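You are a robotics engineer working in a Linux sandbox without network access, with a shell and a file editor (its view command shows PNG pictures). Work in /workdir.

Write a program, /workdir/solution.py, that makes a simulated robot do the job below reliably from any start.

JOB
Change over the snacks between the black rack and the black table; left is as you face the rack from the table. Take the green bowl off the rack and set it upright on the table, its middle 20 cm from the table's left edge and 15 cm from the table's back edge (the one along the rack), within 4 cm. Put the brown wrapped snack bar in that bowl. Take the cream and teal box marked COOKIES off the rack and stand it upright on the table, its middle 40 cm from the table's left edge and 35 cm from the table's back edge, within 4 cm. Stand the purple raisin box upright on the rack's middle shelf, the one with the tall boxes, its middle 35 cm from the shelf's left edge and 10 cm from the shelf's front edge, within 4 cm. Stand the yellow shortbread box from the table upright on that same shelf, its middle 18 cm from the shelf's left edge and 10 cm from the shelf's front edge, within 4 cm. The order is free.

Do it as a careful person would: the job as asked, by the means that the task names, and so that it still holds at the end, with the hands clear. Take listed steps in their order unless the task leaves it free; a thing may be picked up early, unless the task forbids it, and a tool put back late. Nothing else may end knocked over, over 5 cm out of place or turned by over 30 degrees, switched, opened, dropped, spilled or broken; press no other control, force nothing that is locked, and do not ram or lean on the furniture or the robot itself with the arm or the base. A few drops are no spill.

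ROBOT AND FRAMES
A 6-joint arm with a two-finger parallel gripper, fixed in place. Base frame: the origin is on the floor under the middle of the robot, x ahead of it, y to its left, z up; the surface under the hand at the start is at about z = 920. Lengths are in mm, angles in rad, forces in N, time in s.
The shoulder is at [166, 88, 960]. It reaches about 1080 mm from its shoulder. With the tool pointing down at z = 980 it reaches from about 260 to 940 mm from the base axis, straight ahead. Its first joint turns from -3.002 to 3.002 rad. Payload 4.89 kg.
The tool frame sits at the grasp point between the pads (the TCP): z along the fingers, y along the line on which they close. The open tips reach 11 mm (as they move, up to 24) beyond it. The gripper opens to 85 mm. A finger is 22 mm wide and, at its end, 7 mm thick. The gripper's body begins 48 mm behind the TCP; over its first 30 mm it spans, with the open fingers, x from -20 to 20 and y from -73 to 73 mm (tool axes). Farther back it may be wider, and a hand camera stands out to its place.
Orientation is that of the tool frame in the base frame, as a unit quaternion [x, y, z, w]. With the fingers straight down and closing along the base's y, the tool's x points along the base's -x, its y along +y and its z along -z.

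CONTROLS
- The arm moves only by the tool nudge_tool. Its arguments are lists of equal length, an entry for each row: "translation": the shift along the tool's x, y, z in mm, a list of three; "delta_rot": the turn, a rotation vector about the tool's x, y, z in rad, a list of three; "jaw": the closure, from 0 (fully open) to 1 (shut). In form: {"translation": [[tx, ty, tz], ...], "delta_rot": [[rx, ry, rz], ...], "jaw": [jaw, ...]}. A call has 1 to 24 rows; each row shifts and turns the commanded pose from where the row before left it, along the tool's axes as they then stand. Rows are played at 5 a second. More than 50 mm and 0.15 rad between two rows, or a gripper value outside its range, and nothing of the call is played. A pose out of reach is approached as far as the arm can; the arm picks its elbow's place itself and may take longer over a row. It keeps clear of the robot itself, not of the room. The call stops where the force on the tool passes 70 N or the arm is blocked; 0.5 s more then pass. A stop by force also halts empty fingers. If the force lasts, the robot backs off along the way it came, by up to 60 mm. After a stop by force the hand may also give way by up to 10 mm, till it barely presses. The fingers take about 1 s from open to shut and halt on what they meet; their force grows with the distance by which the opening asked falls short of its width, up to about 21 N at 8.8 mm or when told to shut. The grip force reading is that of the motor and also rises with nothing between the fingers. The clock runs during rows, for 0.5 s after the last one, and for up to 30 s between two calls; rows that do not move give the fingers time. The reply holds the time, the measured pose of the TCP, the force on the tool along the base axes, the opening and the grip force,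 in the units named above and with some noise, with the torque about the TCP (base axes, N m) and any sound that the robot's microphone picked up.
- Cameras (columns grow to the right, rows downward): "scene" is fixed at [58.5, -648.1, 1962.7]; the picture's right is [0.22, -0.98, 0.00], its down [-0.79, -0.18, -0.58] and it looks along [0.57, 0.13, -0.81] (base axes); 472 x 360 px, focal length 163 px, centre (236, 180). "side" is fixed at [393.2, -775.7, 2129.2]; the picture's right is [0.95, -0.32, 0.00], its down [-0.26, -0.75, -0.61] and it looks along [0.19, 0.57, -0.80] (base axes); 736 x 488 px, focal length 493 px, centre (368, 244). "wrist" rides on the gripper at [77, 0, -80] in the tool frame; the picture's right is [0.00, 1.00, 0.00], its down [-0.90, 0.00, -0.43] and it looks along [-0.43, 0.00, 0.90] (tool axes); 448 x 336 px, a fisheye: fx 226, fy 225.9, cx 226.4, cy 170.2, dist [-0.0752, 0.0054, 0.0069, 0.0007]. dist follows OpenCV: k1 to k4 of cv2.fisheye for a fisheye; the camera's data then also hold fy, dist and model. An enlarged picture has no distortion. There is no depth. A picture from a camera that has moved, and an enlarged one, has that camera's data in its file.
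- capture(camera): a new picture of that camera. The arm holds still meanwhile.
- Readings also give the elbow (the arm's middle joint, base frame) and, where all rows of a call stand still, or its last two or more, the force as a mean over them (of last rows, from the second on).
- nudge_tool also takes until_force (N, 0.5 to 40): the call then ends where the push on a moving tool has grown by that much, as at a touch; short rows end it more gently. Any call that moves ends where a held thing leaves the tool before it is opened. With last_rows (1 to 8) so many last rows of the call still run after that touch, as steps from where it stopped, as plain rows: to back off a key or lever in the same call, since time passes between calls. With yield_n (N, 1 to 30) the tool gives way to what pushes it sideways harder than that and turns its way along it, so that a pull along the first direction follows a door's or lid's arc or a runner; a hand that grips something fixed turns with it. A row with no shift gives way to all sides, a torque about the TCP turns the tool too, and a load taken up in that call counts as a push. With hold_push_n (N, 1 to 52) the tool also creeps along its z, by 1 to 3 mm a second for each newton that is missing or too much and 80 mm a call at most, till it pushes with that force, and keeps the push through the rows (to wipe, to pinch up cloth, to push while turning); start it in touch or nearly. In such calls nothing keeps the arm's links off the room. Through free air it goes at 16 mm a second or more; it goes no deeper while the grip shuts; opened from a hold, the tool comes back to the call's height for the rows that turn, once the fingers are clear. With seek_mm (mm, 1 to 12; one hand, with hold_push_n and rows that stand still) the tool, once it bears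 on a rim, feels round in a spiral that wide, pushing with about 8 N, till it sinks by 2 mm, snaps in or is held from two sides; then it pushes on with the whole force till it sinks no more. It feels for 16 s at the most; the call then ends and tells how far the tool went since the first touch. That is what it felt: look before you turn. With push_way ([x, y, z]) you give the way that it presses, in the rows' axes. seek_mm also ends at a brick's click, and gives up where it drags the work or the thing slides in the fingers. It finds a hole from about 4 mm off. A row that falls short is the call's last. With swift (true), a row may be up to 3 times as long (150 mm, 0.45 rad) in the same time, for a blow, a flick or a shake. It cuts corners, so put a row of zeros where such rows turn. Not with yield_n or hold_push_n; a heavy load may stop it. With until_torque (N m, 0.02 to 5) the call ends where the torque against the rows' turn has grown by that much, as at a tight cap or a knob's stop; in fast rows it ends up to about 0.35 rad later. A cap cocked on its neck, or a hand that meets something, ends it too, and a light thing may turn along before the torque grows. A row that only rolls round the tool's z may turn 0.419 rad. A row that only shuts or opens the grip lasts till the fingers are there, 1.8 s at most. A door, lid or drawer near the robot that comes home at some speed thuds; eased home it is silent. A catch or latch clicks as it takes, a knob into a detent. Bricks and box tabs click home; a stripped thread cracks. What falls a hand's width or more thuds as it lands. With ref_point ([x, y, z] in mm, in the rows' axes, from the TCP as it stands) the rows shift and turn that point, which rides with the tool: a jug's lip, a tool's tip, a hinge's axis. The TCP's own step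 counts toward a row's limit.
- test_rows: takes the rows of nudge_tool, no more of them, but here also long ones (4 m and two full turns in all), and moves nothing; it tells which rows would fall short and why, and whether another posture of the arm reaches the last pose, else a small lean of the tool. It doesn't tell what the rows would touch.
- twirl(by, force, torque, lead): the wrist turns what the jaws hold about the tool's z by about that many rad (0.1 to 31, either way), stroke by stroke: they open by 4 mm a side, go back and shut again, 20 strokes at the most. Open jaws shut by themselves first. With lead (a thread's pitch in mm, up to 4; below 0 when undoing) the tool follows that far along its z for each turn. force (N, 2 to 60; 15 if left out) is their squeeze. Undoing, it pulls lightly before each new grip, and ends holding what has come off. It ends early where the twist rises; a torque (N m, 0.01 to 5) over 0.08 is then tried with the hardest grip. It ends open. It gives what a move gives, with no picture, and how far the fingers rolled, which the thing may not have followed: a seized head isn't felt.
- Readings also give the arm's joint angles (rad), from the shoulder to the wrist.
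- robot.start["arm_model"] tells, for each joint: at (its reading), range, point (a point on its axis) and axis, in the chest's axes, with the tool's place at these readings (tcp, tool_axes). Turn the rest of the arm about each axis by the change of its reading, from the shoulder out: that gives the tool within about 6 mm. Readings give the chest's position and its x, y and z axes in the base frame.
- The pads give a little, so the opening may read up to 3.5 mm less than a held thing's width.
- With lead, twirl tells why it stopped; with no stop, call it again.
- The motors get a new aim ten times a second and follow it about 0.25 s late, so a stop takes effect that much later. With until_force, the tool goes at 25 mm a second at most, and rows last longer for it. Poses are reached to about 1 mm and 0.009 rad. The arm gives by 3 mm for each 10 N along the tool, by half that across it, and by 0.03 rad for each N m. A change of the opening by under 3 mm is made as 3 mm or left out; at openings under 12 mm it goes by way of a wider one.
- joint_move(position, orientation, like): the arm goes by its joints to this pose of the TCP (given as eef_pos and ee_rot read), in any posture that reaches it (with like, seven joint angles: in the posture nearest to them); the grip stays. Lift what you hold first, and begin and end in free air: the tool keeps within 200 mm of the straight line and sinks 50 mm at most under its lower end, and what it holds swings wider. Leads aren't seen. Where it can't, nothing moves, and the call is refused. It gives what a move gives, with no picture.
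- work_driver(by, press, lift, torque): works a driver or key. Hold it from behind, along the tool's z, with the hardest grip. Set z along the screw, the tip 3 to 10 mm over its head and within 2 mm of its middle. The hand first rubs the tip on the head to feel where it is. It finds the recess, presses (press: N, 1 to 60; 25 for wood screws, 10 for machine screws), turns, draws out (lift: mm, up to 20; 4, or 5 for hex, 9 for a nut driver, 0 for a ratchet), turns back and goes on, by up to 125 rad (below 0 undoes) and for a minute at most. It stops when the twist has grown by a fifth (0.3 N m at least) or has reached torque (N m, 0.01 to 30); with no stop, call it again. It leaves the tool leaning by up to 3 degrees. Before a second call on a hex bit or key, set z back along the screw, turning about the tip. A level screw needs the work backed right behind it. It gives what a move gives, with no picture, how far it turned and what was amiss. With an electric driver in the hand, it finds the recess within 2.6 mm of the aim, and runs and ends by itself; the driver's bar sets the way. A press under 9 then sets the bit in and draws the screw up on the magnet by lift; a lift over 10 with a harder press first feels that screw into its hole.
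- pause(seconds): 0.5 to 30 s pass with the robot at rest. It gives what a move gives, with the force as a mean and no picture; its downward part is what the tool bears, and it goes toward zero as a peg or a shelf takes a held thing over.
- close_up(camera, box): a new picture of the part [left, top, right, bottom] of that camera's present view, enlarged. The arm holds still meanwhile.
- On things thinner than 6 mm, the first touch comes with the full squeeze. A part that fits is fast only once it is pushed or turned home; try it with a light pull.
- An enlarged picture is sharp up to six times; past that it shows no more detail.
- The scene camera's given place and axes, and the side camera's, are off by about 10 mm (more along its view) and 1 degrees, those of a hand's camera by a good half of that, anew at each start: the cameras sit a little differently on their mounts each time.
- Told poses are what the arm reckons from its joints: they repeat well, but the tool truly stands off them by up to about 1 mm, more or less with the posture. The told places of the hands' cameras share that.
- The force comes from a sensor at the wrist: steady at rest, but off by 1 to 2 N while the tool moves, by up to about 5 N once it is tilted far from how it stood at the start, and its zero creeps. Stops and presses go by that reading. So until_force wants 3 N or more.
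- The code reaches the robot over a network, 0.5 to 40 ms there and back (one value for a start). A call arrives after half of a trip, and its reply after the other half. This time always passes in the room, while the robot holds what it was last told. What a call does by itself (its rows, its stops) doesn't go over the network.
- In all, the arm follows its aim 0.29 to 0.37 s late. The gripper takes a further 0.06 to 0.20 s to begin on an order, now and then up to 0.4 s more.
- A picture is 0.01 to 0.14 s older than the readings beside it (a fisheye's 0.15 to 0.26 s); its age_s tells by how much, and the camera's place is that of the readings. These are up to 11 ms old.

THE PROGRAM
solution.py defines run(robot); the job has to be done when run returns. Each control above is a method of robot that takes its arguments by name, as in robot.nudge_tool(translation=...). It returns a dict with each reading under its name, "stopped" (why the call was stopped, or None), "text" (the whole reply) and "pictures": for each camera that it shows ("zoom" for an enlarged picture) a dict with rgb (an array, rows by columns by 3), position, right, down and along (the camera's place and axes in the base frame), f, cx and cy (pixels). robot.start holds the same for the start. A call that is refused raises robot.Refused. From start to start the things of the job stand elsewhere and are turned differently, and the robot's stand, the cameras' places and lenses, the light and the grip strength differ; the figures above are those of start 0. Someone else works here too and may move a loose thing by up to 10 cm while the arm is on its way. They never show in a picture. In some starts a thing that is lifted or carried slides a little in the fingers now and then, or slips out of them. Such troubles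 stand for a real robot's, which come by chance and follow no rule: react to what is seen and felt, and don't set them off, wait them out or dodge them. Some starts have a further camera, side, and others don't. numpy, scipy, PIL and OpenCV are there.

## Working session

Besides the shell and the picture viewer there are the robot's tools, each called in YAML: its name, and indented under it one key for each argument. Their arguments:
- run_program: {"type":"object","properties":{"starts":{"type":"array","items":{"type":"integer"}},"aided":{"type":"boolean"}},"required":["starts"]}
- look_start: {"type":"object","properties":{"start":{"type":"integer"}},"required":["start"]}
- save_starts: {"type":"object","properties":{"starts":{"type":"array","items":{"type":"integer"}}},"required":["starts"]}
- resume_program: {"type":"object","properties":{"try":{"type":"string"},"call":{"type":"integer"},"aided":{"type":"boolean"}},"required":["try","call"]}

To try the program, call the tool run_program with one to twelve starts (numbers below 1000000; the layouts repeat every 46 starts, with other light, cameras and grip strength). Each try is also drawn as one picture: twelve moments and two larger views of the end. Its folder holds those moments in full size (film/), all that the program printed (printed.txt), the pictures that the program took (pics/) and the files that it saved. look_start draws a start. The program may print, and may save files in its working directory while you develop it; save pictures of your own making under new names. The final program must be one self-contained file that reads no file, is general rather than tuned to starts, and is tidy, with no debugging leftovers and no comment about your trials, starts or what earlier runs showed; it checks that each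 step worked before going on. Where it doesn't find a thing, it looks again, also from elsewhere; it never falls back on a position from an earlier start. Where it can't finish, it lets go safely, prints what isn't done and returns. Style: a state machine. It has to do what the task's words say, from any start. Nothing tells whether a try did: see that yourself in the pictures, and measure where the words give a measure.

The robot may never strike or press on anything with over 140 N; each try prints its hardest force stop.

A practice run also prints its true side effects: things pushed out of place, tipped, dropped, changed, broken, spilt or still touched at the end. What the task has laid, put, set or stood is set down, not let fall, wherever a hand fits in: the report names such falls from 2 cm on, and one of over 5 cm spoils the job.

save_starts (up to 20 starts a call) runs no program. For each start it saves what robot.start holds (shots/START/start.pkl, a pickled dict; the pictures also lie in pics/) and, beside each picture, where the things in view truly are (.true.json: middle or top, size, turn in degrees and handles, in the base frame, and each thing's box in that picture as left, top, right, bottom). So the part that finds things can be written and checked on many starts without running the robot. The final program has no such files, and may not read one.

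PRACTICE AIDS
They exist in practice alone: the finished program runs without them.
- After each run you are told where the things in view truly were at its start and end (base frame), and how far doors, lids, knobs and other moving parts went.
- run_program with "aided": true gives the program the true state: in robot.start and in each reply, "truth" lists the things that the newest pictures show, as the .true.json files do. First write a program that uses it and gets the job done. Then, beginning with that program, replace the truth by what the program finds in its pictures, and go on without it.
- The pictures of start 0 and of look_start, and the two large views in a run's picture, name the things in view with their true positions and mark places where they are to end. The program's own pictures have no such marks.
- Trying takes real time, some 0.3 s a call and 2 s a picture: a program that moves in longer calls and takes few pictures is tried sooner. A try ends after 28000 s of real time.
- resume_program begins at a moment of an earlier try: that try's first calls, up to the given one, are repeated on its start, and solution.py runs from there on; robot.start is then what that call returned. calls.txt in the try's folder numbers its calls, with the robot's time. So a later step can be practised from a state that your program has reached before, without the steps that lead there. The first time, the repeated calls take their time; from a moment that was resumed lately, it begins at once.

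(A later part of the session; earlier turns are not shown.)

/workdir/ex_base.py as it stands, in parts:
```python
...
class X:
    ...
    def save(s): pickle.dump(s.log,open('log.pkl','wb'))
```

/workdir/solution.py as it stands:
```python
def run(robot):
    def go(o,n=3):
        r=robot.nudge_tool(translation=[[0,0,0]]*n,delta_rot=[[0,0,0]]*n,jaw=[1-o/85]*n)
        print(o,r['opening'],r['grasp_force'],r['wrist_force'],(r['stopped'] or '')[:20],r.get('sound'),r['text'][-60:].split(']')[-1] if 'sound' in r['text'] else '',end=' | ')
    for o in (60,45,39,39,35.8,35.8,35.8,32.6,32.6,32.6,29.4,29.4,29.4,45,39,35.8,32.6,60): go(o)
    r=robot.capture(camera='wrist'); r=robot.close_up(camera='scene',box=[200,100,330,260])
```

```bash
cd /workdir; cat src/30_plan.py
```

```text
# ----------------------------------------------------------------------------
# Grips, places and viewpoints
# ----------------------------------------------------------------------------
class Options:
    """Equally long stacks of candidates that are filtered and sorted together."""

    def __init__(self, **stacks):
        self.__dict__.update(stacks)

    def __getitem__(self, index):
        return Options(**{name: stack[index] for name, stack in vars(self).items()})

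    def __len__(self):
        return len(self.cost)

    def cheapest_first(self):
        return self[np.argsort(self.cost, kind="stable")[:np.isfinite(self.cost).sum()]]


def crowding(gap, least, ample):
    """A cost that grows as a gap shrinks from ample to least, and forbids less."""
    with np.errstate(invalid="ignore"):
        return np.where(gap >= least, 30 * np.clip((ample - gap) / (ample - least), 0, 1) ** 2, np.inf)


def hand_gap(tools, opening, block):
    balls = hand_balls(opening)
    return (block.distance(tools.apply(balls[:, :3])) - balls[:, 3]).min(-1)


def box_grips(thing):
    """Grips across the thickness of a box that stands on a narrow side.

    A grip is: tool (where the fingers close), way_in (their direction), hold (the thing in the tool
    frame once they have closed) and cost. A skewed grip turns the box as the fingers close.
    """
    pose = thing.pose
    lengthwise = np.cross(pose.R[:, 1], UP)
    if np.linalg.norm(lengthwise) < 0.9:
        return None
    length, height = np.abs(unit(lengthwise) @ pose.R) @ thing.size, np.abs(pose.R[2]) @ thing.size
    end, skew, dip, roll, inset, depth = grid(
        [0, np.pi], rad([0, -8, 8, -16, 16, -24, 24]), rad(np.r_[12:30:3, 30:76:5]), [0, np.pi],
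        [20, 30, 42, 56, length / 2], [12, 20, 32])
    azimuth = np.arctan2(lengthwise[1], lengthwise[0]) + end
    point = pose.p - heading(azimuth) * (length / 2 - inset)[:, None] + UP * (height / 2 - depth)[:, None]
    tool, square = Pose(point, aim(azimuth + skew, dip, roll)), Pose(point, aim(azimuth, dip, roll))
    lever = np.abs(length / 2 - inset - 5 * np.cos(dip))
    cost = 0.012 * lever ** 2 + 0.04 * np.degrees(skew) ** 2 + 8 * (depth < 15) + 2 * (roll > 0)
    cost += crowding(np.minimum(hand_gap(tool, FULL_OPENING, thing.block()), 99), 5, 10)
    cost[palm_gap(square, thing) < 5] = np.inf
    way_in = unit(tool.R[..., 2] * [1, 1, 0.25 if thing.on_shelf else 1])
    return Options(tool=tool, way_in=way_in, hold=square.inverse() * pose, cost=cost)


def palm_gap(tools, thing):
    """The gap between a gripped thing and the hand, fingers aside."""
    balls = hand_balls(thing.width)
    balls = balls[balls[:, 2] < -50]
    return (thing.block().distance(tools.apply(balls[:, :3])) - balls[:, 3]).min(-1)


def box_pinches(thing):
    """Slanted pinches low on an end of an upright box, for one that offers no square grip."""
    pose, (length, thickness, height) = thing.pose, thing.size
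    end, skew, dip, roll, level = grid([0, np.pi], rad(np.arange(-57.5, 58, 2.5)), rad(np.arange(5, 33, 2.5)),
                                       [0, np.pi], [0.36, 0.5, 0.68])
    azimuth, slant, side = pose.yaw + end, np.abs(skew), np.where(skew >= 0, 1, -1)[:, None]
    corner = pose.p - heading(azimuth) * length / 2 + heading(azimuth + np.pi / 2) * side * thickness / 2
    cover = np.clip((FULL_OPENING - 10 - thickness / np.cos(slant)) / np.maximum(np.tan(slant), 1e-3), 5, 30)
    across = np.minimum((thickness / np.cos(slant) + cover * np.tan(slant)) / 2, 39)
    way_in = heading(azimuth + skew)
    rise = UP * (height * (level - 0.5))[:, None]
    point = corner + way_in * (cover - 11)[:, None] - heading(azimuth + skew + np.pi / 2) * side * across[:, None]
    square = Pose(pose.p - heading(azimuth) * (length / 2 - 20 + 12 * slant[:, None]) + rise, aim(azimuth, dip, roll))
    cost = np.degrees(slant) + 0.15 * np.maximum(np.degrees(slant) - 42, 0) ** 2 + 12 * level
    return Options(tool=Pose(point + rise, aim(azimuth + skew, dip, roll)), way_in=way_in,
                   hold=square.inverse() * pose, cost=cost)


def bar_grips(bar):
    """Grips from above on the middle of the bar."""
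    if abs(bar.pose.R[2, 1]) > 0.5:
        return None
    end, skew, dip, slide = grid([0, np.pi], rad([0, -10, 10, -20, 20, -30, 30]),
                                 rad([45, 55, 65, 75, 90, 105, 115, 125]), [0, -15, 15, -28, 28])
    azimuth = bar.pose.yaw + end
    axes, square = aim(azimuth + skew, dip, 0), aim(azimuth, dip, 0)
    tips = bar.pose.p + bar.pose.R[:, 0] * slide[:, None] + UP * (11 * np.abs(np.cos(dip)) - 6)[:, None]
    point = tips - axes[..., 2] * tip_reach(bar.width)
    cost = 0.3 * np.abs(np.degrees(dip) - 90) + 0.05 * np.degrees(skew) ** 2 + 0.6 * np.abs(slide)
    return Options(tool=Pose(point, axes), way_in=axes[..., 2], hold=Pose(point, square).inverse() * bar.pose, cost=cost)


def bowl_grips(bowl):
    """Grips on the bowl's wall, one finger inside and one outside; the wall swings parallel to them."""
    if not bowl.upright:
        return None
    azimuth, dip, roll = grid(rad(np.arange(0, 360, 5)), rad(np.arange(28, 63, 3.4)), [np.pi / 2, -np.pi / 2])
    wall = bowl.pose.p - heading(azimuth) * 62 + UP * (36 - bowl.size[2] / 2)
    tool = Pose(wall, aim(azimuth, dip, roll)).backed(9 + 0 * dip)
    square = Pose(wall, aim(azimuth, Bowl.WALL_SLOPE, roll)).backed(9 + 0 * dip)
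    return Options(tool=tool, way_in=tool.R[..., 2], hold=square.inverse() * bowl.pose,
                   cost=0.03 * np.degrees(Bowl.WALL_SLOPE - dip) ** 2)


class Planner:
    def __init__(self, driver, things):
        self.driver, self.arm, self.things = driver, driver.arm, things
        self.bowl = things[0]

    def blocks(self, *but):
        """All that is in the room, but for the given things and blocks."""
        found = [block for block in FURNITURE if block not in but]
        for thing in self.things:
            if thing not in but:
                unseen = UNSEEN_ON_SHELF if thing.on_shelf else UNSEEN_ON_TABLE
                found.append(unseen if thing.pose is None else thing.block())
        return found

    def space(self, opening, *but):
        return Space(self.arm, self.blocks(*but), opening)

    def carrying(self, thing, hold, *load_may_touch):
        return Space(self.arm, self.blocks(thing), thing.width, hold.apply(thing.outline()),
                     self.blocks(thing, *load_may_touch))

    def grips(self, thing, pinch=False):
        """The grips that the arm can make, best first, each with a pose before it and one after it."""
        maker = box_pinches if pinch else {Bowl: bowl_grips, Bar: bar_grips, Box: box_grips}[type(thing)]
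        grips = maker(thing)
        if grips is None:
            return []
        grips = grips.cheapest_first()
        opening = thing.open_to
        grips.before = grips.tool.shifted(-grips.way_in * thing.run_up)
        grips.cost += crowding(self.space(opening, thing, TABLE).gaps_at(grips.tool), 5, 18)
        grips.cost[hand_gap(grips.tool, opening, TABLE) < 3] = np.inf
        grips.cost[Space(self.arm, [TABLE], opening).gaps_at(grips.tool.shifted(UP * 10)) < 12] = np.inf
        grips = grips.cheapest_first()
        grips.cost += crowding(self.space(opening).gaps_at(grips.before), 7, 20)
        grips.cost += self.strain(self.arm.inverse(grips.tool))
        return grips.cheapest_first()

    def strain(self, q):
        """A cost for postures with little room to move on."""
        to_stop = np.minimum(q - self.arm.low, self.arm.high - q)[:, [0, 3, 5]].min(1)
        cost = crowding(q[:, 2], 0.14, 0.5) + crowding(to_stop, 0.04, 0.15) + crowding(np.sin(q[:, 4]), 0.25, 0.4)
        return cost / 3

    def lift_off(self, thing, tool, hold, low=False):
        """The pose to which a gripped thing is first raised."""
        support = SHELF if thing.on_shelf else TABLE
        space = self.carrying(thing, hold, support, *([self.bowl] if isinstance(thing, Bar) else []))
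        rise, back = grid([10] if low else [10, 16, 24, 32] if thing.on_shelf else [25, 45], [0, 12, 25, 45])
        tools = Pose(tool.p + UP * rise[:, None] + unit((self.arm.pivot - tool.p) * [1, 1, 0]) * back[:, None],
                     np.tile(tool.R, (len(rise), 1, 1)))
        q = self.arm.inverse(tools)
        cost = crowding(space.gaps(q), 2, 22) + self.strain(q) - 0.5 * rise + 0.15 * back
        return tools[np.argmin(cost)] if np.isfinite(cost).any() else None

    def goal_poses(self, thing):
        """Poses in which the thing has reached its goal, and what each costs."""
        if isinstance(thing, Bar):
            yaw = rad(np.arange(0, 360, 15))
            places = self.bowl.pose.p + UP * 19 - heading(yaw) * 8
            return Pose(places, about_z(yaw) @ rotation([0, rad(20), 0])), 0 * yaw
        yaw, dx, dy = grid(rad(np.arange(0, 360, 10)), [0, -13, 13], [0, -13, 13])
        return thing.standing_at(thing.goal + np.stack([dx, dy, 0 * dx], 1), yaw), np.hypot(dx, dy) * 1.2

    def places(self, thing, hold, poses, cost, joints, low=False):
        """Of the poses for a held thing, those that the arm can set it down in and draw back from."""
        support = SHELF if poses.p[0, 2] > SHELF_Z else TABLE
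        touched = [self.bowl] if isinstance(thing, Bar) else []
        places = Options(pose=poses, tool=poses * hold.inverse(), cost=cost.copy())
        q = self.arm.inverse(places.tool)
        places.cost += self.strain(q) + 0.008 * np.linalg.norm((q - joints) * JOINT_LEVERS, axis=1)
        places = places.cheapest_first()
        opening = thing.release_to
        down = Space(self.arm, self.blocks(thing, *touched), opening, hold.apply(thing.outline()),
                     self.blocks(thing, support, *touched))
        places.cost += crowding(down.gaps_at(places.tool), 6, 24)
        places = places.cheapest_first()
        places.above = places.tool.shifted(UP * (10 if low else 24 if support is SHELF else 45))
        places.cost += crowding(self.carrying(thing, hold, support).gaps_at(places.above), 7, 20)
        way_out = places.tool.R[..., 2] * [1, 1, 0.3 if support is SHELF and not isinstance(thing, Bowl) else 1]
        places.after = places.tool.shifted(-unit(way_out) * 70)
        places.cost += crowding(self.space(opening, thing).gaps_at(places.after), 7, 20)
        return places.cheapest_first()

    def carry_route(self, thing, hold, start, place, low=False):
        space = self.carrying(thing, hold, *([SHELF] if low else []))
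        return space.route(start, self.arm.inverse(place.above)[0], 12 if low else 22)

    def transfer(self, thing, poses, cost, pinch=False):
        """The best way to take the thing to one of the poses, or None."""
        grips = self.grips(thing, pinch)
        if not len(grips):
            return None
        kinds = np.c_[grips.tool.R[:, 2], np.sign(grips.hold.R[:, 2, 0]) * isinstance(thing, Box)]
        for detail in (kinds, np.c_[kinds, np.round(grips.hold.p / 25)]):
            firsts = np.sort(np.unique(np.round(detail, 2), axis=0, return_index=True)[1])
            for _, grip, place in self.pairs(thing, grips[firsts[:150]], poses, cost, pinch):
                raised = self.lift_off(thing, grip.tool, grip.hold, pinch)
                if raised is None:
                    continue
                if self.carry_route(thing, grip.hold, self.arm.inverse(raised)[0], place, pinch) is None:
                    continue
                path = self.space(thing.open_to).route(self.driver.joints, self.arm.inverse(grip.before)[0])
                if path is not None:
                    return Options(grip=grip, path=path, poses=poses, pose_cost=cost, low=pinch, place=place)
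        return None

    def pairs(self, thing, grips, poses, cost, low, count=3):
        """The few best pairs of a grip and a place, by the sum of their costs."""
        pairs = []
        for i in range(len(grips)):
            grip = grips[i]
            if len(pairs) == count and grip.cost + cost.min() + 6 > pairs[-1][0]:
                break
            places = self.places(thing, grip.hold, poses, cost, self.arm.inverse(grip.tool)[0], low)
            if len(places):
                pairs = sorted(pairs + [(grip.cost + places.cost[0], grip, places[0])], key=lambda p: p[0])[:count]
        return pairs

    def parking_poses(self, thing):
        """Upright poses on the thing's own surface from which it is easy to take it on."""
        if thing.on_shelf:
            x, y, turn = grid(np.arange(300, 520, 35), [135, 160], rad(np.arange(0, 360, 10)))
            z = SHELF_Z
        else:
            x, y, turn = grid(np.arange(200, 620, 80), np.arange(-600, -140, 90), rad(np.arange(0, 360, 20)))
            z = TABLE_Z
        poses = thing.standing_at(np.stack([x, y, 0 * x + z], 1), turn)
        offset = poses.p - self.arm.pivot
        bearing = np.arctan2(offset[:, 1], offset[:, 0])
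        facing = wrap(turn - (rad(72) if thing.on_shelf else bearing), np.pi)
        cost = 0.03 * np.degrees(facing) ** 2 + 0.1 * np.abs(np.hypot(offset[:, 0], offset[:, 1]) - 650)
        cost += 0.03 * np.linalg.norm(poses.p - thing.pose.p, axis=1)
        for other in self.things:
            if other is not thing and other.goal is not None and other.goal[2] == z and not thing.on_shelf:
                cost[np.linalg.norm((poses.p - other.goal)[:, :2], axis=1) < 190] = np.inf
        keep = np.argsort(cost)[:250]
        return poses[keep], cost[keep]

    def viewpoints(self, target, distance, space, hidden, least, taken):
        """Postures, best first, from which the hand camera sees a point freely and unlike in the views taken."""
        azimuth, dip, roll, scale, aside = grid(rad(np.arange(-150, 180, 15)), rad(np.arange(0, 116, 11.5)),
                                                rad([0, 80, -80, 165, -165]), [0.8, 1, 1.25, 1.55], [-0.3, -0.1])
        axes = aim(azimuth, dip, roll)
        sight = unit(axes @ CAMERA_ON_HAND.R[:, 2] + (axes @ CAMERA_ON_HAND.R[:, 1]) * aside[:, None])
        eye = target - sight * (distance * scale)[:, None]
        q = self.arm.inverse(Pose(eye - axes @ CAMERA_ON_HAND.p, axes))
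        cost = (self.strain(q) + 50 * np.abs(np.log(scale)) + 0.7 * np.degrees(np.arccos(-sight[:, 2]))
                + 0.015 * np.linalg.norm((q - self.driver.joints) * JOINT_LEVERS, axis=1))
        for view in taken:
            camera = self.arm.base * view.camera
            cost += 40 * np.clip(1 - np.linalg.norm(eye - camera.p, axis=1) / (0.45 * distance), 0, 1)
            cost += 12 * np.clip(axes[..., 1] @ camera.R[:, 0], 0, 1)
        views = Options(q=q, eye=eye, cost=cost).cheapest_first()
        ray = views.eye[:, None] + np.linspace(0, 0.8, 16)[:, None] * (target - views.eye)[:, None]
        unseen = [thing for thing in self.things if thing.pose is None]
        views.cost += crowding(least_gap(ray, 0, self.blocks(*hidden, *unseen)), 15, 50)
        views = views.cheapest_first()[:2500]
        views.cost += crowding(space.gaps(views.q), least, FAR_ENOUGH) / 2
        return views.cheapest_first()
```

```bash
cd /workdir; cat src/50_job.py; cat dev_truth_eyes.py dev_tail.py mk_aided.sh
```

```text
# ----------------------------------------------------------------------------
# The job
# ----------------------------------------------------------------------------
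class Job:
    """A state machine: each state is a method that returns the next one."""
    GOAL_TOLERANCE = 27.0
    TRIES_EACH = 7

    def __init__(self, robot):
        self.robot, self.things, self.driver = robot, job_things(), Driver(robot)
        self.arm, self.planner, self.eyes = self.driver.arm, Planner(self.driver, self.things), Eyes(self.driver)
        self.bowl = self.things[0]
        self.tries, self.parked, self.troubles = Counter(), Counter(), 0
        self.thing = self.plan = self.hold = self.place = None

    def run(self):
        state = self.find_room
        while state is not None:
            try:
                state = state()
            except (Trouble, self.robot.Refused) as trouble:
                print(f"{state.__name__}: {trouble}")
                self.troubles += 1
                state = self.recover if self.troubles < 25 else self.give_up

    # States ------------------------------------------------------------------
    def find_room(self):
        """Draws the arm in, turns it to the table and finds the furniture."""
        self.driver.set_opening(FULL_OPENING)
        q = self.driver.joints
        self.fold_to(q[0], 0.0, 0.0)
        self.eyes.snap()
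        for turn, lean, roll in ((0.0, 0.35, 0.0), (0.3, 0.2, 1.2)):
            target = self.eyes.guess_room().inverse().apply(vec(400, -200, TABLE_Z)[None])[0] - self.arm.pivot
            self.fold_to(np.arctan2(target[1], target[0]) - 0.3 + turn, lean, roll)
            self.eyes.snap()
        self.arm.stand_in(self.eyes.guess_room())
        return self.survey

    def survey(self):
        """Looks over the table and the shelf, and fixes the furniture's place from these pictures."""
        for target, distance in (((250, -480, TABLE_Z), 520), ((380, -200, TABLE_Z), 520), ((330, 150, SHELF_Z), 480),
                                 ((450, 150, SHELF_Z + 50), 420)):
            self.look_at(vec(*target), distance, least_gap=45)
        self.arm.stand_in(self.eyes.fit_room())
        for thing in self.things:
            thing.pose = self.eyes.search(thing, self.eyes.views, self.things)
        return self.choose

    def choose(self):
        """Picks the next thing to move and plans how."""
        waiting = [thing for thing in self.things if not self.is_done(thing) and self.tries[thing] < self.TRIES_EACH]
        for make_room in (False, True):
            for thing in waiting:
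                if isinstance(thing, Bar) and self.bowl in waiting and not make_room:
                    continue
                if not make_room:
                    self.locate(thing)
                if thing.pose is None or self.is_done(thing):
                    continue
                self.thing, self.plan = thing, self.plan_for(thing, make_room)
                if self.plan is not None:
                    self.tries[thing] += 1
                    return self.approach
        return self.inspect

    def approach(self):
        """Takes the open hand to just before the thing, and looks whether it is still there."""
        thing, grip = self.thing, self.plan.grip
        self.driver.set_opening(thing.open_to)
        self.travel(self.plan.path, self.planner.space(thing.open_to))
        before = thing.pose
        thing.pose = self.eyes.follow_up(thing, [self.eyes.snap()], self.things)
        if thing.pose is None or thing.strayed(before) > 14:
            print(f"The {thing.name} is not where it was.")
            return self.choose
        grip.tool = grip.tool.shifted(thing.pose.apply(before.inverse().apply(grip.tool.p[None]))[0] - grip.tool.p)
        return self.take

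    def take(self):
        """Closes in and grips."""
        thing, grip = self.thing, self.plan.grip
        self.driver.line(grip.tool.shifted(-grip.way_in * thing.run_up), 8)
        if self.driver.line(grip.tool, 5, until_force=6):
            raise Trouble(f"the hand met something on its way to the {thing.name}")
        self.driver.squeeze(thing.width, thing.grip_force)
        if not self.is_holding(thing):
            raise Trouble(f"the fingers did not close on the {thing.name}")
        self.hold = grip.hold
        self.hold = self.eyes.in_hand(thing, self.hold, self.things)
        return self.lift

    def lift(self):
        thing = self.thing
        raised = self.planner.lift_off(thing, self.driver.tool, self.hold, self.plan.low)
        if raised is None:
            raise Trouble(f"there is no room to lift the {thing.name}")
        self.check(self.driver.line(raised, 6))
        return self.carry

    def carry(self):
        """Takes the held thing to just over its place."""
        thing, plan = self.thing, self.plan
        self.hold = self.eyes.in_hand(thing, self.hold, self.things)
        places = self.planner.places(thing, self.hold, plan.poses, plan.pose_cost, self.driver.joints, plan.low)
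        for i in (0, 3, 12, 40):
            path = self.planner.carry_route(thing, self.hold, self.driver.joints, places[i], plan.low) \
                if i < len(places) else None
            if path is not None:
                self.place = places[i]
                self.travel(path, self.planner.carrying(thing, self.hold), 0.7)
                return self.set_down
        raise Trouble(f"there is no way to carry the {thing.name}")

    def set_down(self):
        """Lowers the thing until it stands."""
        thing, place = self.thing, self.place
        self.hold = self.eyes.in_hand(thing, self.hold, self.things)
        stopped = self.driver.line(place.tool.shifted(UP * 12), 5, until_force=4)
        stopped = stopped or self.driver.line(place.tool.shifted(-UP * 14), 1.6, until_force=4)
        if not self.is_holding(thing):
            raise Trouble(f"the {thing.name} has left the fingers")
        if not stopped:
            raise Trouble(f"the {thing.name} did not touch down")
        return self.release

    def release(self):
        thing, place = self.thing, self.place
        self.driver.set_opening(thing.release_to, rows=4)
        thing.pose, self.hold = self.driver.tool * self.hold, None
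        self.driver.line(self.driver.tool.shifted(place.after.p - place.tool.p), 10)
        self.driver.set_opening(FULL_OPENING)
        self.locate(thing)
        return self.choose

    def recover(self):
        """Goes on with a thing that is still in the hand; else draws the hand back and looks anew."""
        if self.hold is not None and self.is_holding(self.thing):
            self.tries[self.thing] += 1
            if self.tries[self.thing] < self.TRIES_EACH:
                return self.carry
            return self.give_up
        self.hold = None
        if self.thing is not None:
            self.driver.set_opening(self.thing.open_to, rows=3)
            self.driver.line(self.driver.tool.backed(50), 8, until_force=10)
            self.driver.set_opening(FULL_OPENING)
        return self.choose

    def inspect(self):
        """Looks over the result; what is not right yet is taken up again."""
        return self.finish

    def give_up(self):
        return self.finish

    def finish(self):
        undone = [thing.name for thing in self.things if not self.is_done(thing)]
        print("Not done: " + ", ".join(undone) if undone else "All done.")

    # Helpers -----------------------------------------------------------------
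    def is_done(self, thing):
        if thing.pose is None:
            return False
        if isinstance(thing, Bar):
            offset = thing.pose.p - self.bowl.pose.p if self.is_done(self.bowl) else vec(999, 0, 0)
            return np.hypot(*offset[:2]) < 40 and 0 < offset[2] < 45
        offset = thing.pose.p - UP * thing.size[2] / 2 - thing.goal
        return thing.upright and np.hypot(*offset[:2]) < self.GOAL_TOLERANCE and abs(offset[2]) < 15

    def is_holding(self, thing):
        return self.driver.grip > 3 and max(thing.width - 9, 1.5) < self.driver.opening < thing.width + 7

    def check(self, stopped):
        if stopped:
            raise Trouble(stopped)
        if self.hold is not None and not self.is_holding(self.thing):
            raise Trouble(f"the {self.thing.name} has left the fingers")

    def plan_for(self, thing, make_room):
        """A transfer to the goal; failing that, one to a place from which the thing is easier to take."""
        plan = None if make_room else self.planner.transfer(thing, *self.planner.goal_poses(thing))
        awkward = isinstance(thing, Box) and thing.on_shelf
        if plan is None and (make_room or awkward) and self.parked[thing] < 3:
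            parking = self.planner.parking_poses(thing)
            plan = self.planner.transfer(thing, *parking)
            if plan is None and awkward and thing.upright:
                plan = self.planner.transfer(thing, *parking, pinch=True)
            self.parked[thing] += plan is not None
        return plan

    def travel(self, path, space, pace=1.0):
        self.check(self.driver.follow(path, pace * np.interp(space.gaps(path), [10, 50], [0.35, 0.95])))

    def fold_to(self, turn, lean, roll):
        """Moves among the drawn-in postures, which need no knowledge of the room."""
        space, q = Space(self.arm, [], FULL_OPENING), self.driver.joints
        goals = FOLDED + np.outer(np.arange(0, 1.5, 0.05), [1, 0, 0, 0, 0, 0]) + [turn, 0, 0, lean, 0, roll]
        goal = goals[np.argmax(space.gaps(goals) > 20)]
        self.travel(space.by_joints(q, goal), space)

    def look_at(self, target, distance, hidden=(), least_gap=28):
        """Takes a picture of a point from the best viewpoint that differs from those of the last pictures."""
        space = self.planner.space(self.driver.opening)
        views = self.planner.viewpoints(target, distance, space, hidden, least_gap, self.eyes.views[-2:])
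        for i in (0, 10, 50):
            path = space.route(self.driver.joints, views.q[i], max(least_gap - 5, 24)) if i < len(views) else None
            if path is not None:
                self.travel(path, space)
                break
        return self.eyes.snap(target)

    def locate(self, thing):
        """Looks at a thing where it was last seen and, failing that, looks for it."""
        if thing.pose is not None:
            views = [self.look_at(thing.pose.p, 300, [thing]) for _ in range(2)]
            thing.pose = self.eyes.follow_up(thing, views, self.things)


def run(robot):
    Job(robot).run()

import pickle
np.set_printoptions(suppress=True,precision=2,linewidth=200)
TN={'green bowl':'bowl'}
class DV:
    pass
class Eyes:
    def __init__(s,driver):
        s.d=driver; s.r=driver.robot; s.views=[]; s.log=[]; s.tr={}
        T=[t for t in s.r.start['truth'] if t['name']=='black table'][0]
        s.base=(Pose(vec(*T['top'][:2],0),about_z(rad(T['yaw'])))*Pose([-737.2,414.5,0])).inverse(); s.upd(s.r.start['truth'])
        s.log.append(dict(start=s.r.start,base=(s.base.p,s.base.R)))
    def upd(s,truth):
        for t in truth:
            if 'centre' in t and not(t['name']=='bowl' and t['centre'][2]>1580): s.tr[t['name']]=t
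    def snap(s,target=None,tag=None):
        import inspect
        r=s.r.capture(camera='wrist'); p=r['pictures']['wrist']; s.upd(r['truth'])
        v=DV(); v.camera=Pose(p['position'],np.stack([p['right'],p['down'],p['along']],1)); s.views.append(v)
        J=JOB[0]
        s.log.append(dict(pic=p,truth=r['truth'],alltruth=dict(s.tr),reading={k:x for k,x in s.d.reading.items() if k not in('pictures','truth','text')},state=J.state_name,thing=J.thing and J.thing.name,target=target,hold=J.hold and (J.hold.p,J.hold.R),
             caller=[f.function for f in inspect.stack()[1:4]],poses={t.name:t.pose and (t.pose.p,t.pose.R) for t in J.things}))
        return v
    def guess_room(s): return s.base
    fit_room=guess_room
    def true(s,thing):
        t=s.tr.get(TN.get(thing.name,thing.name))
        if t is None: return None
        R=about_z(rad(t['yaw']))
        if t['tilt']>25: print('   !! truth tilted',t); R=R@rotation([rad(t['tilt']),0,0])
        return s.base*Pose(t['centre'],R)
    def search(s,thing,views,things): return s.true(thing)
    def follow_up(s,thing,views,things):
        for o in things:
            if o is not thing and o.pose is not None and s.true(o) is not None and np.linalg.norm(s.true(o).p-o.pose.p)>8: print('   !! other moved',o.name,o.pose.p,s.true(o).p); o.pose=s.true(o)
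        p=s.true(thing)
        if np.linalg.norm(p.p-thing.pose.p)>6: print('   moved',thing.name,thing.pose.p,'->',p.p,'dyaw %.0f'%np.degrees(wrap(p.yaw-thing.pose.yaw,np.pi)))
        if abs(wrap(p.yaw-thing.pose.yaw))>np.pi/2: p=p*Pose([0,0,0],about_z(np.pi))
        return p
    def in_hand(s,thing,hold,things):
        s.snap(); t=s.tr[TN.get(thing.name,thing.name)]; p=s.d.tool.inverse().apply(s.base.apply(np.array([t['centre']])))[0]
        e=s.d.tool*hold
        if np.linalg.norm(p-hold.p)>4 or abs(t['tilt']-np.degrees(e.tilt))>3: print('   hand',JOB[0].state_name,thing.name,'rel',p.round(),'exp',hold.p.round(),'tilt',t['tilt'],'exp %.0f'%np.degrees(e.tilt),'foot',t['foot_top_z'][0],'op',s.d.opening,'gf',s.d.grip)
        return Pose(p,hold.R)
JOB=[]

def run(robot):
    import time,traceback
    j=Job(robot); JOB.append(j); t0=time.time()
    def wrapst(name):
        f=getattr(j,name)
        def g():
            j.state_name=name; n=f()
            if name=='choose' and j.plan is not None and n.__name__=='approach':
                z=j.plan.grip.tool.R[:,2]; print(f'[{j.driver.reading["t"]:.0f}] {j.thing.name} az{np.degrees(np.arctan2(z[1],z[0])):.0f} dip{np.degrees(np.arcsin(-z[2])):.0f} cam{j.plan.grip.tool.R[2,0]:.1f} cost{j.plan.grip.cost:.0f} low{j.plan.low} to {j.plan.place.pose.p.round()}')
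            return n
        g.__name__=name; setattr(j,name,g)
    for n in 'find_room survey choose approach take lift carry set_down release recover inspect give_up finish'.split(): wrapst(n)
    play=j.driver.play
    def play2(tools,jaws=None,**o):
        r=play(tools,jaws,**o); d=j.driver
        if (r and not o) or (not r and np.linalg.norm(d.tool.p-tools.p[-1])>6): print('   PLAY',r,d.tool.p,'aim',tools.p[-1],'q',d.joints,d.reading['text'][:260].replace(chr(10),' '))
        return r
    j.driver.play=play2
    try: j.run()
    except Exception: traceback.print_exc()
    print('t',j.driver.reading['t'],'real %.0f'%(time.time()-t0),'pics',len(j.eyes.log))
    pickle.dump(j.eyes.log,open('log.pkl','wb'))
cat src/00*.py src/1*.py src/2*.py src/3*.py dev_truth_eyes.py src/50_job.py dev_tail.py > solution.py; python -m py_compile solution.py
```

```bash
cd /workdir; cat solution.py | tail -40; ls runs | tail -30; ls runs/011_start4 | head; sed -n 148,175p runs/011_start4/calls.txt | cut -c1-260
```

```text
def run(robot):
    def go(o,n=3):
        r=robot.nudge_tool(translation=[[0,0,0]]*n,delta_rot=[[0,0,0]]*n,jaw=[1-o/85]*n)
        print(o,r['opening'],r['grasp_force'],r['wrist_force'],(r['stopped'] or '')[:20],r.get('sound'),r['text'][-60:].split(']')[-1] if 'sound' in r['text'] else '',end=' | ')
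    for o in (60,45,39,39,35.8,35.8,35.8,32.6,32.6,32.6,29.4,29.4,29.4,45,39,35.8,32.6,60): go(o)
    r=robot.capture(camera='wrist'); r=robot.close_up(camera='scene',box=[200,100,330,260])
006_start0
007_start0
007_start1
007_start3
008_start17
008_start21
008_start4
008_start43
009_start17
009_start21
009_start43
009_start5
010_start0
010_start1
011_start13
011_start17
011_start2
011_start26
011_start27
011_start35
011_start36
011_start4
011_start43
011_start45
011_start7
011_start9
012_start4
013_start4
014_start4
015_start4
calls.txt
film
film.png
log.pkl
pics
printed.txt
solution.py
148 365.2 s nudge_tool
149 369.5 s nudge_tool
150 369.5 s capture
151 370.4 s nudge_tool
152 374.1 s nudge_tool
153 376.7 s nudge_tool
154 378.4 s nudge_tool
155 380.1 s nudge_tool
156 381.4 s nudge_tool
157 382.8 s nudge_tool
158 382.9 s capture
159 385.1 s nudge_tool
160 385.2 s capture
161 390.1 s nudge_tool
162 394.8 s nudge_tool
163 399.5 s nudge_tool
164 404.1 s nudge_tool
165 404.2 s capture
166 405.4 s nudge_tool
167 407.5 s nudge_tool
168 410.4 s nudge_tool
169 412.4 s nudge_tool
170 414.1 s nudge_tool
171 418.8 s nudge_tool
172 423.3 s nudge_tool
173 423.3 s capture
174 428.5 s nudge_tool
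175 428.5 s capture
```

```bash
cd /workdir; cat > solution.py <<'E'
def run(robot):
    def go(o,n=3):
        r=robot.nudge_tool(translation=[[0,0,0]]*n,delta_rot=[[0,0,0]]*n,jaw=[1-o/85]*n)
        print(o,r['opening'],r['grasp_force'],(r['stopped'] or '')[:8],r.get('sound') or '',end=' | ')
    for o in (60,45,39,39,35.8,35.8,35.8,32.6,32.6,32.6,29.4,29.4,29.4): go(o)
    for i in range(4): go(29.4,24)
    go(60)
E
```

```text
(no output)
```

resume_program:
  try: "011_start4"
  call: 152

```text
start 4: the program ran to its end; ended at 416 s after 18 calls; force stops 0; side effects: none; picture: runs/016_start4/film.png
truly, at the start (base frame, mm): bowl middle [643.0, -546.0, 1290.0], turned 139.0 degrees; black table top [-14.0, -1017.0, 920.0], turned -90.0 degrees; cookie box middle [576.0, -779.0, 1327.0], turned 38.0 degrees; raisin box middle [53.0, -528.0, 987.0], turned -22.0 degrees; rack's box shelf top [749.0, -633.0, 1265.0], turned -90.0 degrees; shortbread box middle [127.0, -827.0, 957.0], turned 15.0 degrees; snack bar middle [377.0, -762.0, 931.0], turned -78.0 degrees
truly, at the end (base frame, mm): bowl middle [248.0, -477.0, 945.0], turned -130.0 degrees; black table top [-14.0, -1017.0, 920.0], turned -90.0 degrees; cookie box middle [65.0, -679.0, 982.0], turned -180.0 degrees; raisin box middle [53.0, -528.0, 987.0], turned -22.0 degrees; rack's box shelf top [749.0, -633.0, 1265.0], turned -90.0 degrees; shortbread box middle [541.0, -379.0, 1302.0], turned -180.0 degrees; snack bar middle [377.0, -762.0, 931.0], turned -78.0 degrees; camera power brick middle [-105.0, -365.0, 935.0], turned -90.0 degrees; camera low-voltage lead middle [-13.0, -308.0, 913.0]
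60 60.4 0.1   | 45 45.2 0.0   | 39 39.1 0.1   | 39 39.1 0.0   | 35.8 38.0 0.0 stopped   | 35.8 34.8 0.2   | 35.8 34.8 0.1   | 32.6 33.2 5.0   | 32.6 33.2 5.1   | 32.6 33.2 4.7   | 29.4 31.9 18.0   | 29.4 31.9 18.1   | 29.4 31.9 17.8   | 29.4 31.5 17.7   | 29.4 31.5 17.5   | 29.4 31.5 17.7   | 29.4 31.5 17.7   | 60 60.4 0.1   |
```

```bash
cd /workdir; cat > solution.py <<'E'
def run(robot):
    def go(o,n=3):
        r=robot.nudge_tool(translation=[[0,0,0]]*n,delta_rot=[[0,0,0]]*n,jaw=[1-o/85]*n)
        print(o,r['opening'],r['grasp_force'],(r['stopped'] or '')[:8],r.get('sound') or '',end=' | ')
    for o in (60,45,39,39,35.8,35.8,35.8,32.6,32.6,32.6,29.4,29.4,29.4,45,39,35.8,60): go(o)
E
```

```text
(no output)
```

resume_program:
  try: "011_start4"
  call: 152

```text
start 4: the program ran to its end; ended at 398 s after 17 calls; force stops 0; side effects: none; picture: runs/017_start4/film.png
truly, at the start (base frame, mm): bowl middle [643.0, -546.0, 1290.0], turned 139.0 degrees; black table top [-14.0, -1017.0, 920.0], turned -90.0 degrees; cookie box middle [576.0, -779.0, 1327.0], turned 38.0 degrees; raisin box middle [53.0, -528.0, 987.0], turned -22.0 degrees; rack's box shelf top [749.0, -633.0, 1265.0], turned -90.0 degrees; shortbread box middle [127.0, -827.0, 957.0], turned 15.0 degrees; snack bar middle [377.0, -762.0, 931.0], turned -78.0 degrees
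truly, at the end (base frame, mm): bowl middle [248.0, -477.0, 945.0], turned -130.0 degrees; black table top [-14.0, -1017.0, 920.0], turned -90.0 degrees; cookie box middle [65.0, -679.0, 982.0], turned -180.0 degrees; raisin box middle [53.0, -528.0, 987.0], turned -22.0 degrees; rack's box shelf top [749.0, -633.0, 1265.0], turned -90.0 degrees; shortbread box middle [541.0, -379.0, 1302.0], turned -180.0 degrees; snack bar middle [377.0, -762.0, 931.0], turned -78.0 degrees; camera power brick middle [-105.0, -365.0, 935.0], turned -90.0 degrees; camera low-voltage lead middle [-13.0, -308.0, 913.0]
60 60.4 0.1   | 45 45.2 0.0   | 39 39.1 0.1   | 39 39.1 0.0   | 35.8 38.0 0.0 stopped   | 35.8 34.8 0.2   | 35.8 34.8 0.1   | 32.6 33.2 5.0   | 32.6 33.2 5.1   | 32.6 33.2 4.7   | 29.4 31.9 18.0   | 29.4 31.9 18.1   | 29.4 31.9 17.8   | 45 44.8 0.0   | 39 38.8 0.1   | 35.8 35.5 0.0   | 60 60.8 0.0   |
```

```bash
cd /workdir; cat runs/015_start4/printed.txt; cat runs/014_start4/printed.txt; cat runs/013_start4/printed.txt; cat runs/012_start4/printed.txt; tail -3 runs/014_start4/solution.py
```

```text
60 60.4 0.1 [-0.7, 2.2, -1.6]  None  | 45 45.2 0.0 [-0.4, 2.1, -1.8]  None  | 39 39.1 0.1 [-0.4, 2.2, -1.8]  None  | 39 39.1 0.0 [-0.3, 2.1, -1.9]  None  | 35.8 38.0 0.0 [-0.6, 2.3, -1.3] stopped in row 3: th None  | 35.8 34.8 0.2 [-0.4, 2.2, -1.3]  None  | 35.8 34.8 0.1 [-0.3, 2.3, -1.2]  None  | 32.6 33.2 5.0 [-0.1, 2.3, -1.4]  None  | 32.6 33.2 5.1 [-0.1, 2.2, -1.3]  None  | 32.6 33.2 4.7 [-0.3, 2.2, -1.2]  None  | 29.4 31.9 18.0 [0.0, 2.1, -1.3]  None  | 29.4 31.9 18.1 [0.0, 2.1, -1.2]  None  | 29.4 31.9 17.8 [-0.1, 2.1, -1.1]  None  | 45 44.8 0.0 [-0.4, 2.0, -1.2]  None  | 39 38.8 0.1 [-0.4, 2.1, -1.3]  None  | 35.8 35.5 0.0 [-0.5, 2.1, -1.1]  None  | 32.6 33.2 1.6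 [-0.5, 2.2, -1.5] stopped in row 3: th None  | 60 60.0 0.1 [-0.4, 2.2, -1.3]  None  | 60 375.7 60.4 0.1 
45 377.4 45.2 0.0 
39 379.1 39.1 0.1 
39 380.3 39.1 0.0 
35.8 381.9 38.0 0.0 stopped in row 3: the held thing left th
35.8 383.2 34.8 0.2 
35.8 384.5 34.8 0.1 
32.6 385.7 33.2 5.0 
32.6 387.0 33.2 5.1 
32.6 388.3 33.2 4.7 
29.4 389.7 31.9 18.0 
29.4 391.0 31.9 18.1 
60 392.9 60.8 0.1 
60 375.7 60.4 0.1 
45 377.4 45.2 0.0 
39 379.1 39.1 0.1 
39 380.3 39.1 0.0 
35.8 381.9 38.0 0.0 stopped in row 3: the held thing left th
35.8 383.2 34.8 0.2 
35.8 384.5 34.8 0.1 
32.6 385.7 33.2 5.0 
32.6 387.0 33.2 5.1 
60 388.7 60.4 0.1 
85.1
60 375.7 60.4 0.1 
45 377.4 45.2 0.0 
39 379.1 39.1 0.1 
39 380.3 39.1 0.0 
35.8 381.9 38.0 0.0 stopped in row 3: the held thing left th
35.8 383.2 34.8 0.2 
35.8 384.5 34.8 0.1 
32.6 385.7 33.2 5.0 
32.6 387.0 33.2 5.1 
32.6 388.3 33.2 4.7 
29.4 389.7 31.9 18.0 
29.4 391.0 31.9 18.1 
29.4 392.3 31.9 17.8 
45 393.9 44.8 0.0 
39 395.4 38.8 0.1 
35.8 396.7 35.5 0.0 
32.6 398.1 33.2 1.6 stopped in row 3: the held thing left th
29.4 400.2 31.2 12.8 
29.4 401.5 31.2 13.0 
45 403.1 45.2 0.0 
31 404.6 31.9 6.5 
31 405.9 31.9 7.0 
        r=robot.nudge_tool(translation=[[0,0,0]]*n,delta_rot=[[0,0,0]]*n,jaw=[1-o/85]*n)
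        print(o,r['t'],r['opening'],r['grasp_force'],(r['stopped'] or '')[:40])
    for o in (60,45,39,39,35.8,35.8,35.8,32.6,32.6,32.6,29.4,29.4,60): go(o)
```

```bash
cd /workdir; cat > solution.py <<'E'
def run(robot):
    def go(o,n=3):
        r=robot.nudge_tool(translation=[[0,0,0]]*n,delta_rot=[[0,0,0]]*n,jaw=[1-o/85]*n)
        print(o,r['opening'],r['grasp_force'],(r['stopped'] or '')[:8],r.get('sound') or '',end=' | ')
        return r
    for o in (60,45,39,39,35.8,35.8,35.8,32.6,32.6,32.6,45,39,35.8,32.6,32.6,45,39,35.8,32.6,32.6,45,39,35.8,32.6,32.6,60): r=go(o)
    print(r.keys(), r['text'])
E
```

```text
(no output)
```

resume_program:
  try: "011_start4"
  call: 152

```text
start 4: the program ran to its end; ended at 411 s after 26 calls; force stops 0; side effects: raisin box broken; picture: runs/018_start4/film.png
truly, at the start (base frame, mm): bowl middle [643.0, -546.0, 1290.0], turned 139.0 degrees; black table top [-14.0, -1017.0, 920.0], turned -90.0 degrees; cookie box middle [576.0, -779.0, 1327.0], turned 38.0 degrees; raisin box middle [53.0, -528.0, 987.0], turned -22.0 degrees; rack's box shelf top [749.0, -633.0, 1265.0], turned -90.0 degrees; shortbread box middle [127.0, -827.0, 957.0], turned 15.0 degrees; snack bar middle [377.0, -762.0, 931.0], turned -78.0 degrees
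truly, at the end (base frame, mm): bowl middle [248.0, -477.0, 945.0], turned -130.0 degrees; black table top [-14.0, -1017.0, 920.0], turned -90.0 degrees; cookie box middle [65.0, -679.0, 982.0], turned -180.0 degrees; raisin box middle [53.0, -528.0, 987.0], turned -22.0 degrees; rack's box shelf top [749.0, -633.0, 1265.0], turned -90.0 degrees; shortbread box middle [541.0, -379.0, 1302.0], turned -180.0 degrees; snack bar middle [377.0, -762.0, 931.0], turned -78.0 degrees; camera power brick middle [-105.0, -365.0, 935.0], turned -90.0 degrees; camera low-voltage lead middle [-13.0, -308.0, 913.0]
60 60.4 0.1   | 45 45.2 0.0   | 39 39.1 0.1   | 39 39.1 0.0   | 35.8 38.0 0.0 stopped   | 35.8 34.8 0.2   | 35.8 34.8 0.1   | 32.6 33.2 5.0   | 32.6 33.2 5.1   | 32.6 33.2 4.7   | 45 45.2 0.0   | 39 39.1 0.0   | 35.8 35.9 0.1   | 32.6 32.9 0.0 stopped   | 32.6 33.2 0.1   | 45 45.2 0.1   | 39 39.1 0.0   | 35.8 35.9 0.1   | 32.6 33.2 0.2   | 32.6 33.2 0.0   | 45 45.2 0.1   | 39 39.1 0.1   | 35.8 35.9 0.1   | 32.6 33.2 0.0   | 32.6 33.2 0.1   | 60 60.0 0.0   | dict_keys(['stopped', 'text', 't', 'eef_pos', 'ee_rot', 'wrist_force', 'mean force', 'ft_torque', 'opening', 'grasp_force', 'joint angles', 'elbow', "joints allow a turn about the tool's z of", 'chest position', 'chest axes', 'pictures']) t: 411.1
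eef_pos: [71.0, -535.2, 1034.0]
ee_rot: [0.836, -0.161, -0.514, -0.099]
wrist_force: [-0.1, 2.3, -1.2]
mean force: [-0.29, 2.31, -1.19]
ft_torque: [-0.12, 0.18, 0.2]
opening: 60.0
grasp_force: 0.0
joint angles: [-1.447, 0.473, 0.0, 1.424, 1.133, 2.468, 2.457]
elbow: [90.9, -191.0, 1337.9]
joints allow a turn about the tool's z of: [0.524, -5.411]
chest position: [0.0, -0.1, 960.1]
chest axes: [[1.0, 0.0, 0.0], [0.0, 1.0, 0.0], [0.0, 0.0, 1.0]]
```

```bash
cd /workdir; ls runs/011_start4/pics | tail -12; ls runs/018_start4 runs/018_start4/film; cat runs/011_start4/printed.txt | cut -c1-200; ls runs/015_start4/pics
```

```text
219_wrist.json
219_wrist.png
226_wrist.json
226_wrist.png
228_wrist.json
228_wrist.png
231_wrist.json
231_wrist.png
240_wrist.json
240_wrist.png
242_wrist.json
242_wrist.png
runs/018_start4:
calls.txt
film
film.png
printed.txt
solution.py

runs/018_start4/film:
00_370s.png
01_370s.png
02_370s.png
03_391s.png
04_391s.png
05_391s.png
06_391s.png
07_391s.png
08_391s.png
09_411s.png
10_411s.png
11_411s.png
[64] green bowl az85 dip45 cam-0.0 cost23 lowFalse to [ 200. -150.  944.]
[140] cookie box az80 dip12 cam1.0 cost63 lowTrue to [ 300.  135. 1327.]
   PLAY stopped in row 5: the held thing left the tool; the commanded pose is now the measured one [ 527.2  136.6 1327.1] aim [ 527.7  136.7 1326.9] q [-1.43  1.01  0.27  2.23  0.37  2.55] t: 161.8 ee
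   PLAY stopped in row 2: the held thing left the tool; the commanded pose is now the measured one [ 526.8  136.6 1327.5] aim [ 526.9  136.6 1327.5] q [-1.43  1.01  0.26  2.22  0.37  2.54] t: 164.3 ee
   hand take cookie box rel [16. -1. 77.] exp [15.  0. 69.] tilt 0 exp 0 foot 1265.0 op 33.2 gf 17.9
[220] cookie box az71 dip45 cam-0.7 cost15 lowFalse to [ 400. -350.  982.]
   PLAY stopped in row 3: the held thing left the tool; the commanded pose is now the measured one [ 290.6  111.5 1376.1] aim [ 290.6  110.9 1376. ] q [-1.29  0.28  0.95  1.76  0.95 -0.79] t: 238.0 ee
   PLAY stopped in row 20: the held thing left the tool; the commanded pose is now the measured one [ 399.2 -324.6 1075.2] aim [ 399.46 -325.32 1076.18] q [-1.49  0.51  1.26  1.69  2.35  1.68] t: 256.
carry: stopped in row 20: the held thing left the tool; the commanded pose is now the measured one
   moved cookie box [ 299.2  134.5 1327. ] -> [ 399.2 -335.5  982. ] dyaw 19
[289] shortbread box az-75 dip45 cam-0.7 cost8 lowFalse to [  99.  139. 1302.]
   PLAY stopped in row 3: the held thing left the tool; the commanded pose is now the measured one [ 546.4 -273.5  983. ] aim [ 546.4 -273.6  982.8] q [-1.45  0.87  0.94  1.94  2.35  1.38] t: 306.3 ee
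   hand set_down shortbread box rel [19.  1. 25.] exp [18.  1. 19.] tilt 3 exp 0 foot 1280.0 op 40.9 gf 13.7
[362] raisin box az-112 dip27 cam-0.9 cost3 lowFalse to [ 269.  139. 1332.]
   PLAY stopped in row 3: the held thing left the tool; the commanded pose is now the measured one [ 255.2 -329.8 1033.7] aim [ 255.3 -330.2 1033.7] q [-1.45  0.47  1.43  1.13  2.47  2.46] t: 378.4 ee
   PLAY stopped in row 3: the held thing left the tool; the commanded pose is now the measured one [ 255.5 -329.4 1033.9] aim [ 255.2 -329.8 1033.7] q [-1.45  0.47  1.43  1.14  2.47  2.46] t: 380.1 ee
   hand set_down raisin box rel [36.  1. 41.] exp [32.  1. 39.] tilt 1 exp 0 foot 1283.0 op 29.3 gf 20.0
[438] snack bar az22 dip65 cam-0.4 cost19 lowFalse to [ 195. -145.  964.]
All done.
t 490.6 real 396 pics 55
208_wrist.json
208_wrist.png
209_zoom.json
209_zoom.png
```

```bash
cd /workdir; python - <<'E'
from PIL import Image
import glob
fs=sorted(glob.glob('runs/011_start4/pics/*wrist.png'))
print([f[-14:] for f in fs[-16:]])
ims=[Image.open(f) for f in fs[-15:-9]]
W=Image.new('RGB',(448*3,336*2))
for i,m in enumerate(ims): W.paste(m,(448*(i%3),336*(i//3)))
W.save('v/a.png')
E
```

```text
['/179_wrist.png', '/181_wrist.png', '/184_wrist.png', '/193_wrist.png', '/195_wrist.png', '/201_wrist.png', '/210_wrist.png', '/212_wrist.png', '/214_wrist.png', '/216_wrist.png', '/219_wrist.png', '/226_wrist.png', '/228_wrist.png', '/231_wrist.png', '/240_wrist.png', '/242_wrist.png']
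```

View /workdir/v/a.png

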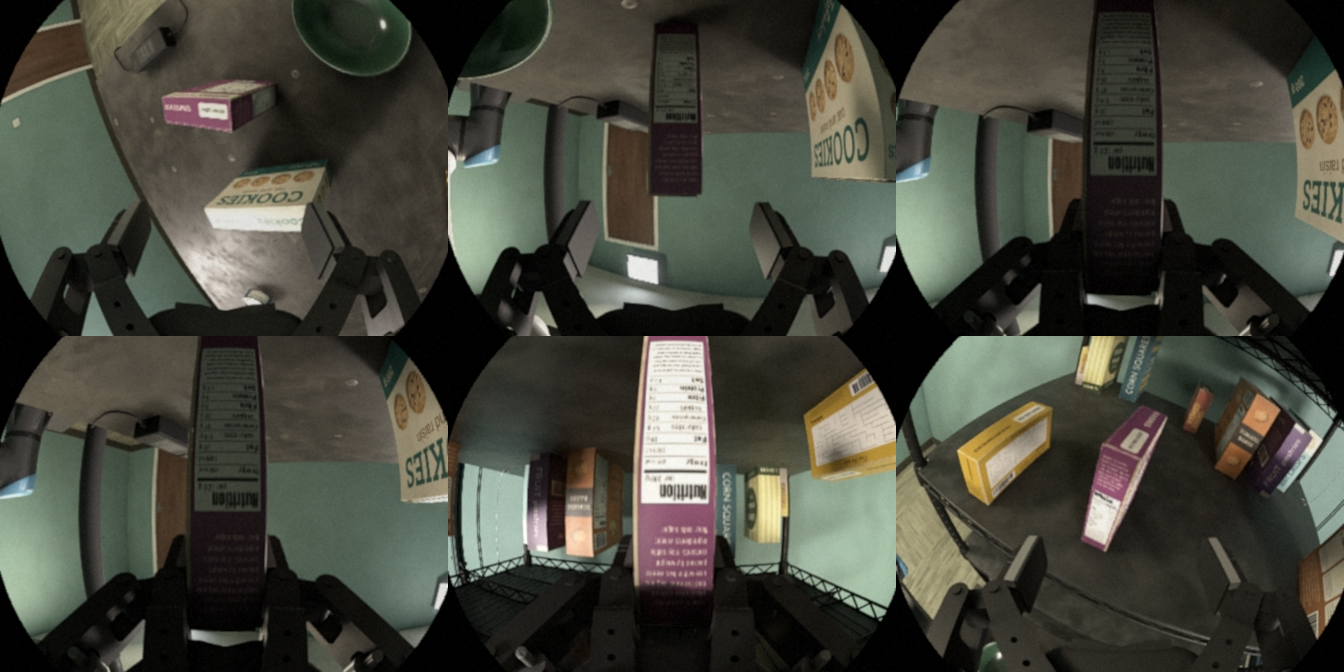

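```bash
cd /workdir; python - <<'E'
import pickle,glob,re
for f in sorted(glob.glob('runs/01[01]_start*/log.pkl')):
    L=pickle.load(open(f,'rb'))
    out=[]
    for e in L[1:]:
        if e['state']=='take' and 'box' in e['thing']:
            r=e['reading']; out.append('%s %.1f/%.0fN@%.0f'%(e['thing'][:5],r['opening'],r['grasp_force'],r['t']))
    st=re.findall(r'PLAY stopped in row (\d+): the held.*t: (\d+)',open(f.replace('log.pkl','printed.txt')).read())
    print(f[9:16],out,[t for _,t in st])
E
```

```text
start0/ ['cooki 35.2/18N@211', 'short 40.3/19N@301', 'raisi 36.8/15N@373'] []
start1/ ['cooki 32.8/20N@231', 'cooki 35.6/18N@292', 'short 40.0/19N@362', 'raisi 33.6/18N@439'] []
start13 ['cooki 33.3/16N@136', 'cooki 33.7/20N@191', 'short 41.1/13N@260', 'raisi 35.5/16N@328'] ['147', '256']
start17 ['cooki 33.3/14N@151', 'cooki 33.3/16N@213', 'short 41.1/16N@286', 'raisi 35.1/14N@355'] []
start2/ ['cooki 36.8/18N@124', 'short 44.4/18N@195', 'raisi 35.6/17N@271'] []
start26 ['cooki 33.1/15N@143', 'short 41.2/15N@219', 'raisi 35.2/16N@301'] ['139']
start27 ['short 40.4/18N@247', 'cooki 39.6/19N@321', 'cooki 32.8/19N@390', 'raisi 33.6/20N@458'] []
start35 ['cooki 33.7/13N@161', 'short 40.3/18N@237', 'raisi 34.0/14N@311'] ['157', '306']
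start36 ['cooki 36.4/16N@119', 'cooki 33.3/18N@191', 'short 41.7/18N@264', 'raisi 36.1/19N@338'] ['115', '117']
start4/ ['cooki 33.2/18N@166', 'cooki 33.2/17N@240', 'short 40.9/13N@308', 'raisi 29.3/21N@383'] ['161', '164', '238', '256', '306', '378', '380']
start43 ['cooki 33.3/15N@144', 'cooki 33.3/15N@213', 'short 41.1/14N@289', 'raisi 38.7/14N@358'] []
start45 ['cooki 36.8/17N@161', 'short 41.6/17N@252', 'raisi 34.0/11N@320'] ['157']
start7/ ['cooki 35.3/24N@137', 'short 40.0/20N@205', 'raisi 34.4/12N@284'] ['199']
start9/ ['cooki 33.6/14N@144', 'short 42.1/18N@234', 'raisi 33.1/16N@308'] ['303']
```

```bash
cd /workdir; cat > solution.py <<'E'
def run(robot):
    def go(o,n=3):
        r=robot.nudge_tool(translation=[[0,0,0]]*n,delta_rot=[[0,0,0]]*n,jaw=[1-o/85]*n)
        print(o,r['opening'],r['grasp_force'],(r['stopped'] or '')[:8],end=' | ')
        return r
    for o in (60,45,39,39,35.8,35.8,35.8,32.6,32.6,32.6,45,30.5,30.5,45,30.5,30.5,45,30.5,30.5,45,30.5,30.5,60): r=go(o)
E
```

```text
(no output)
```

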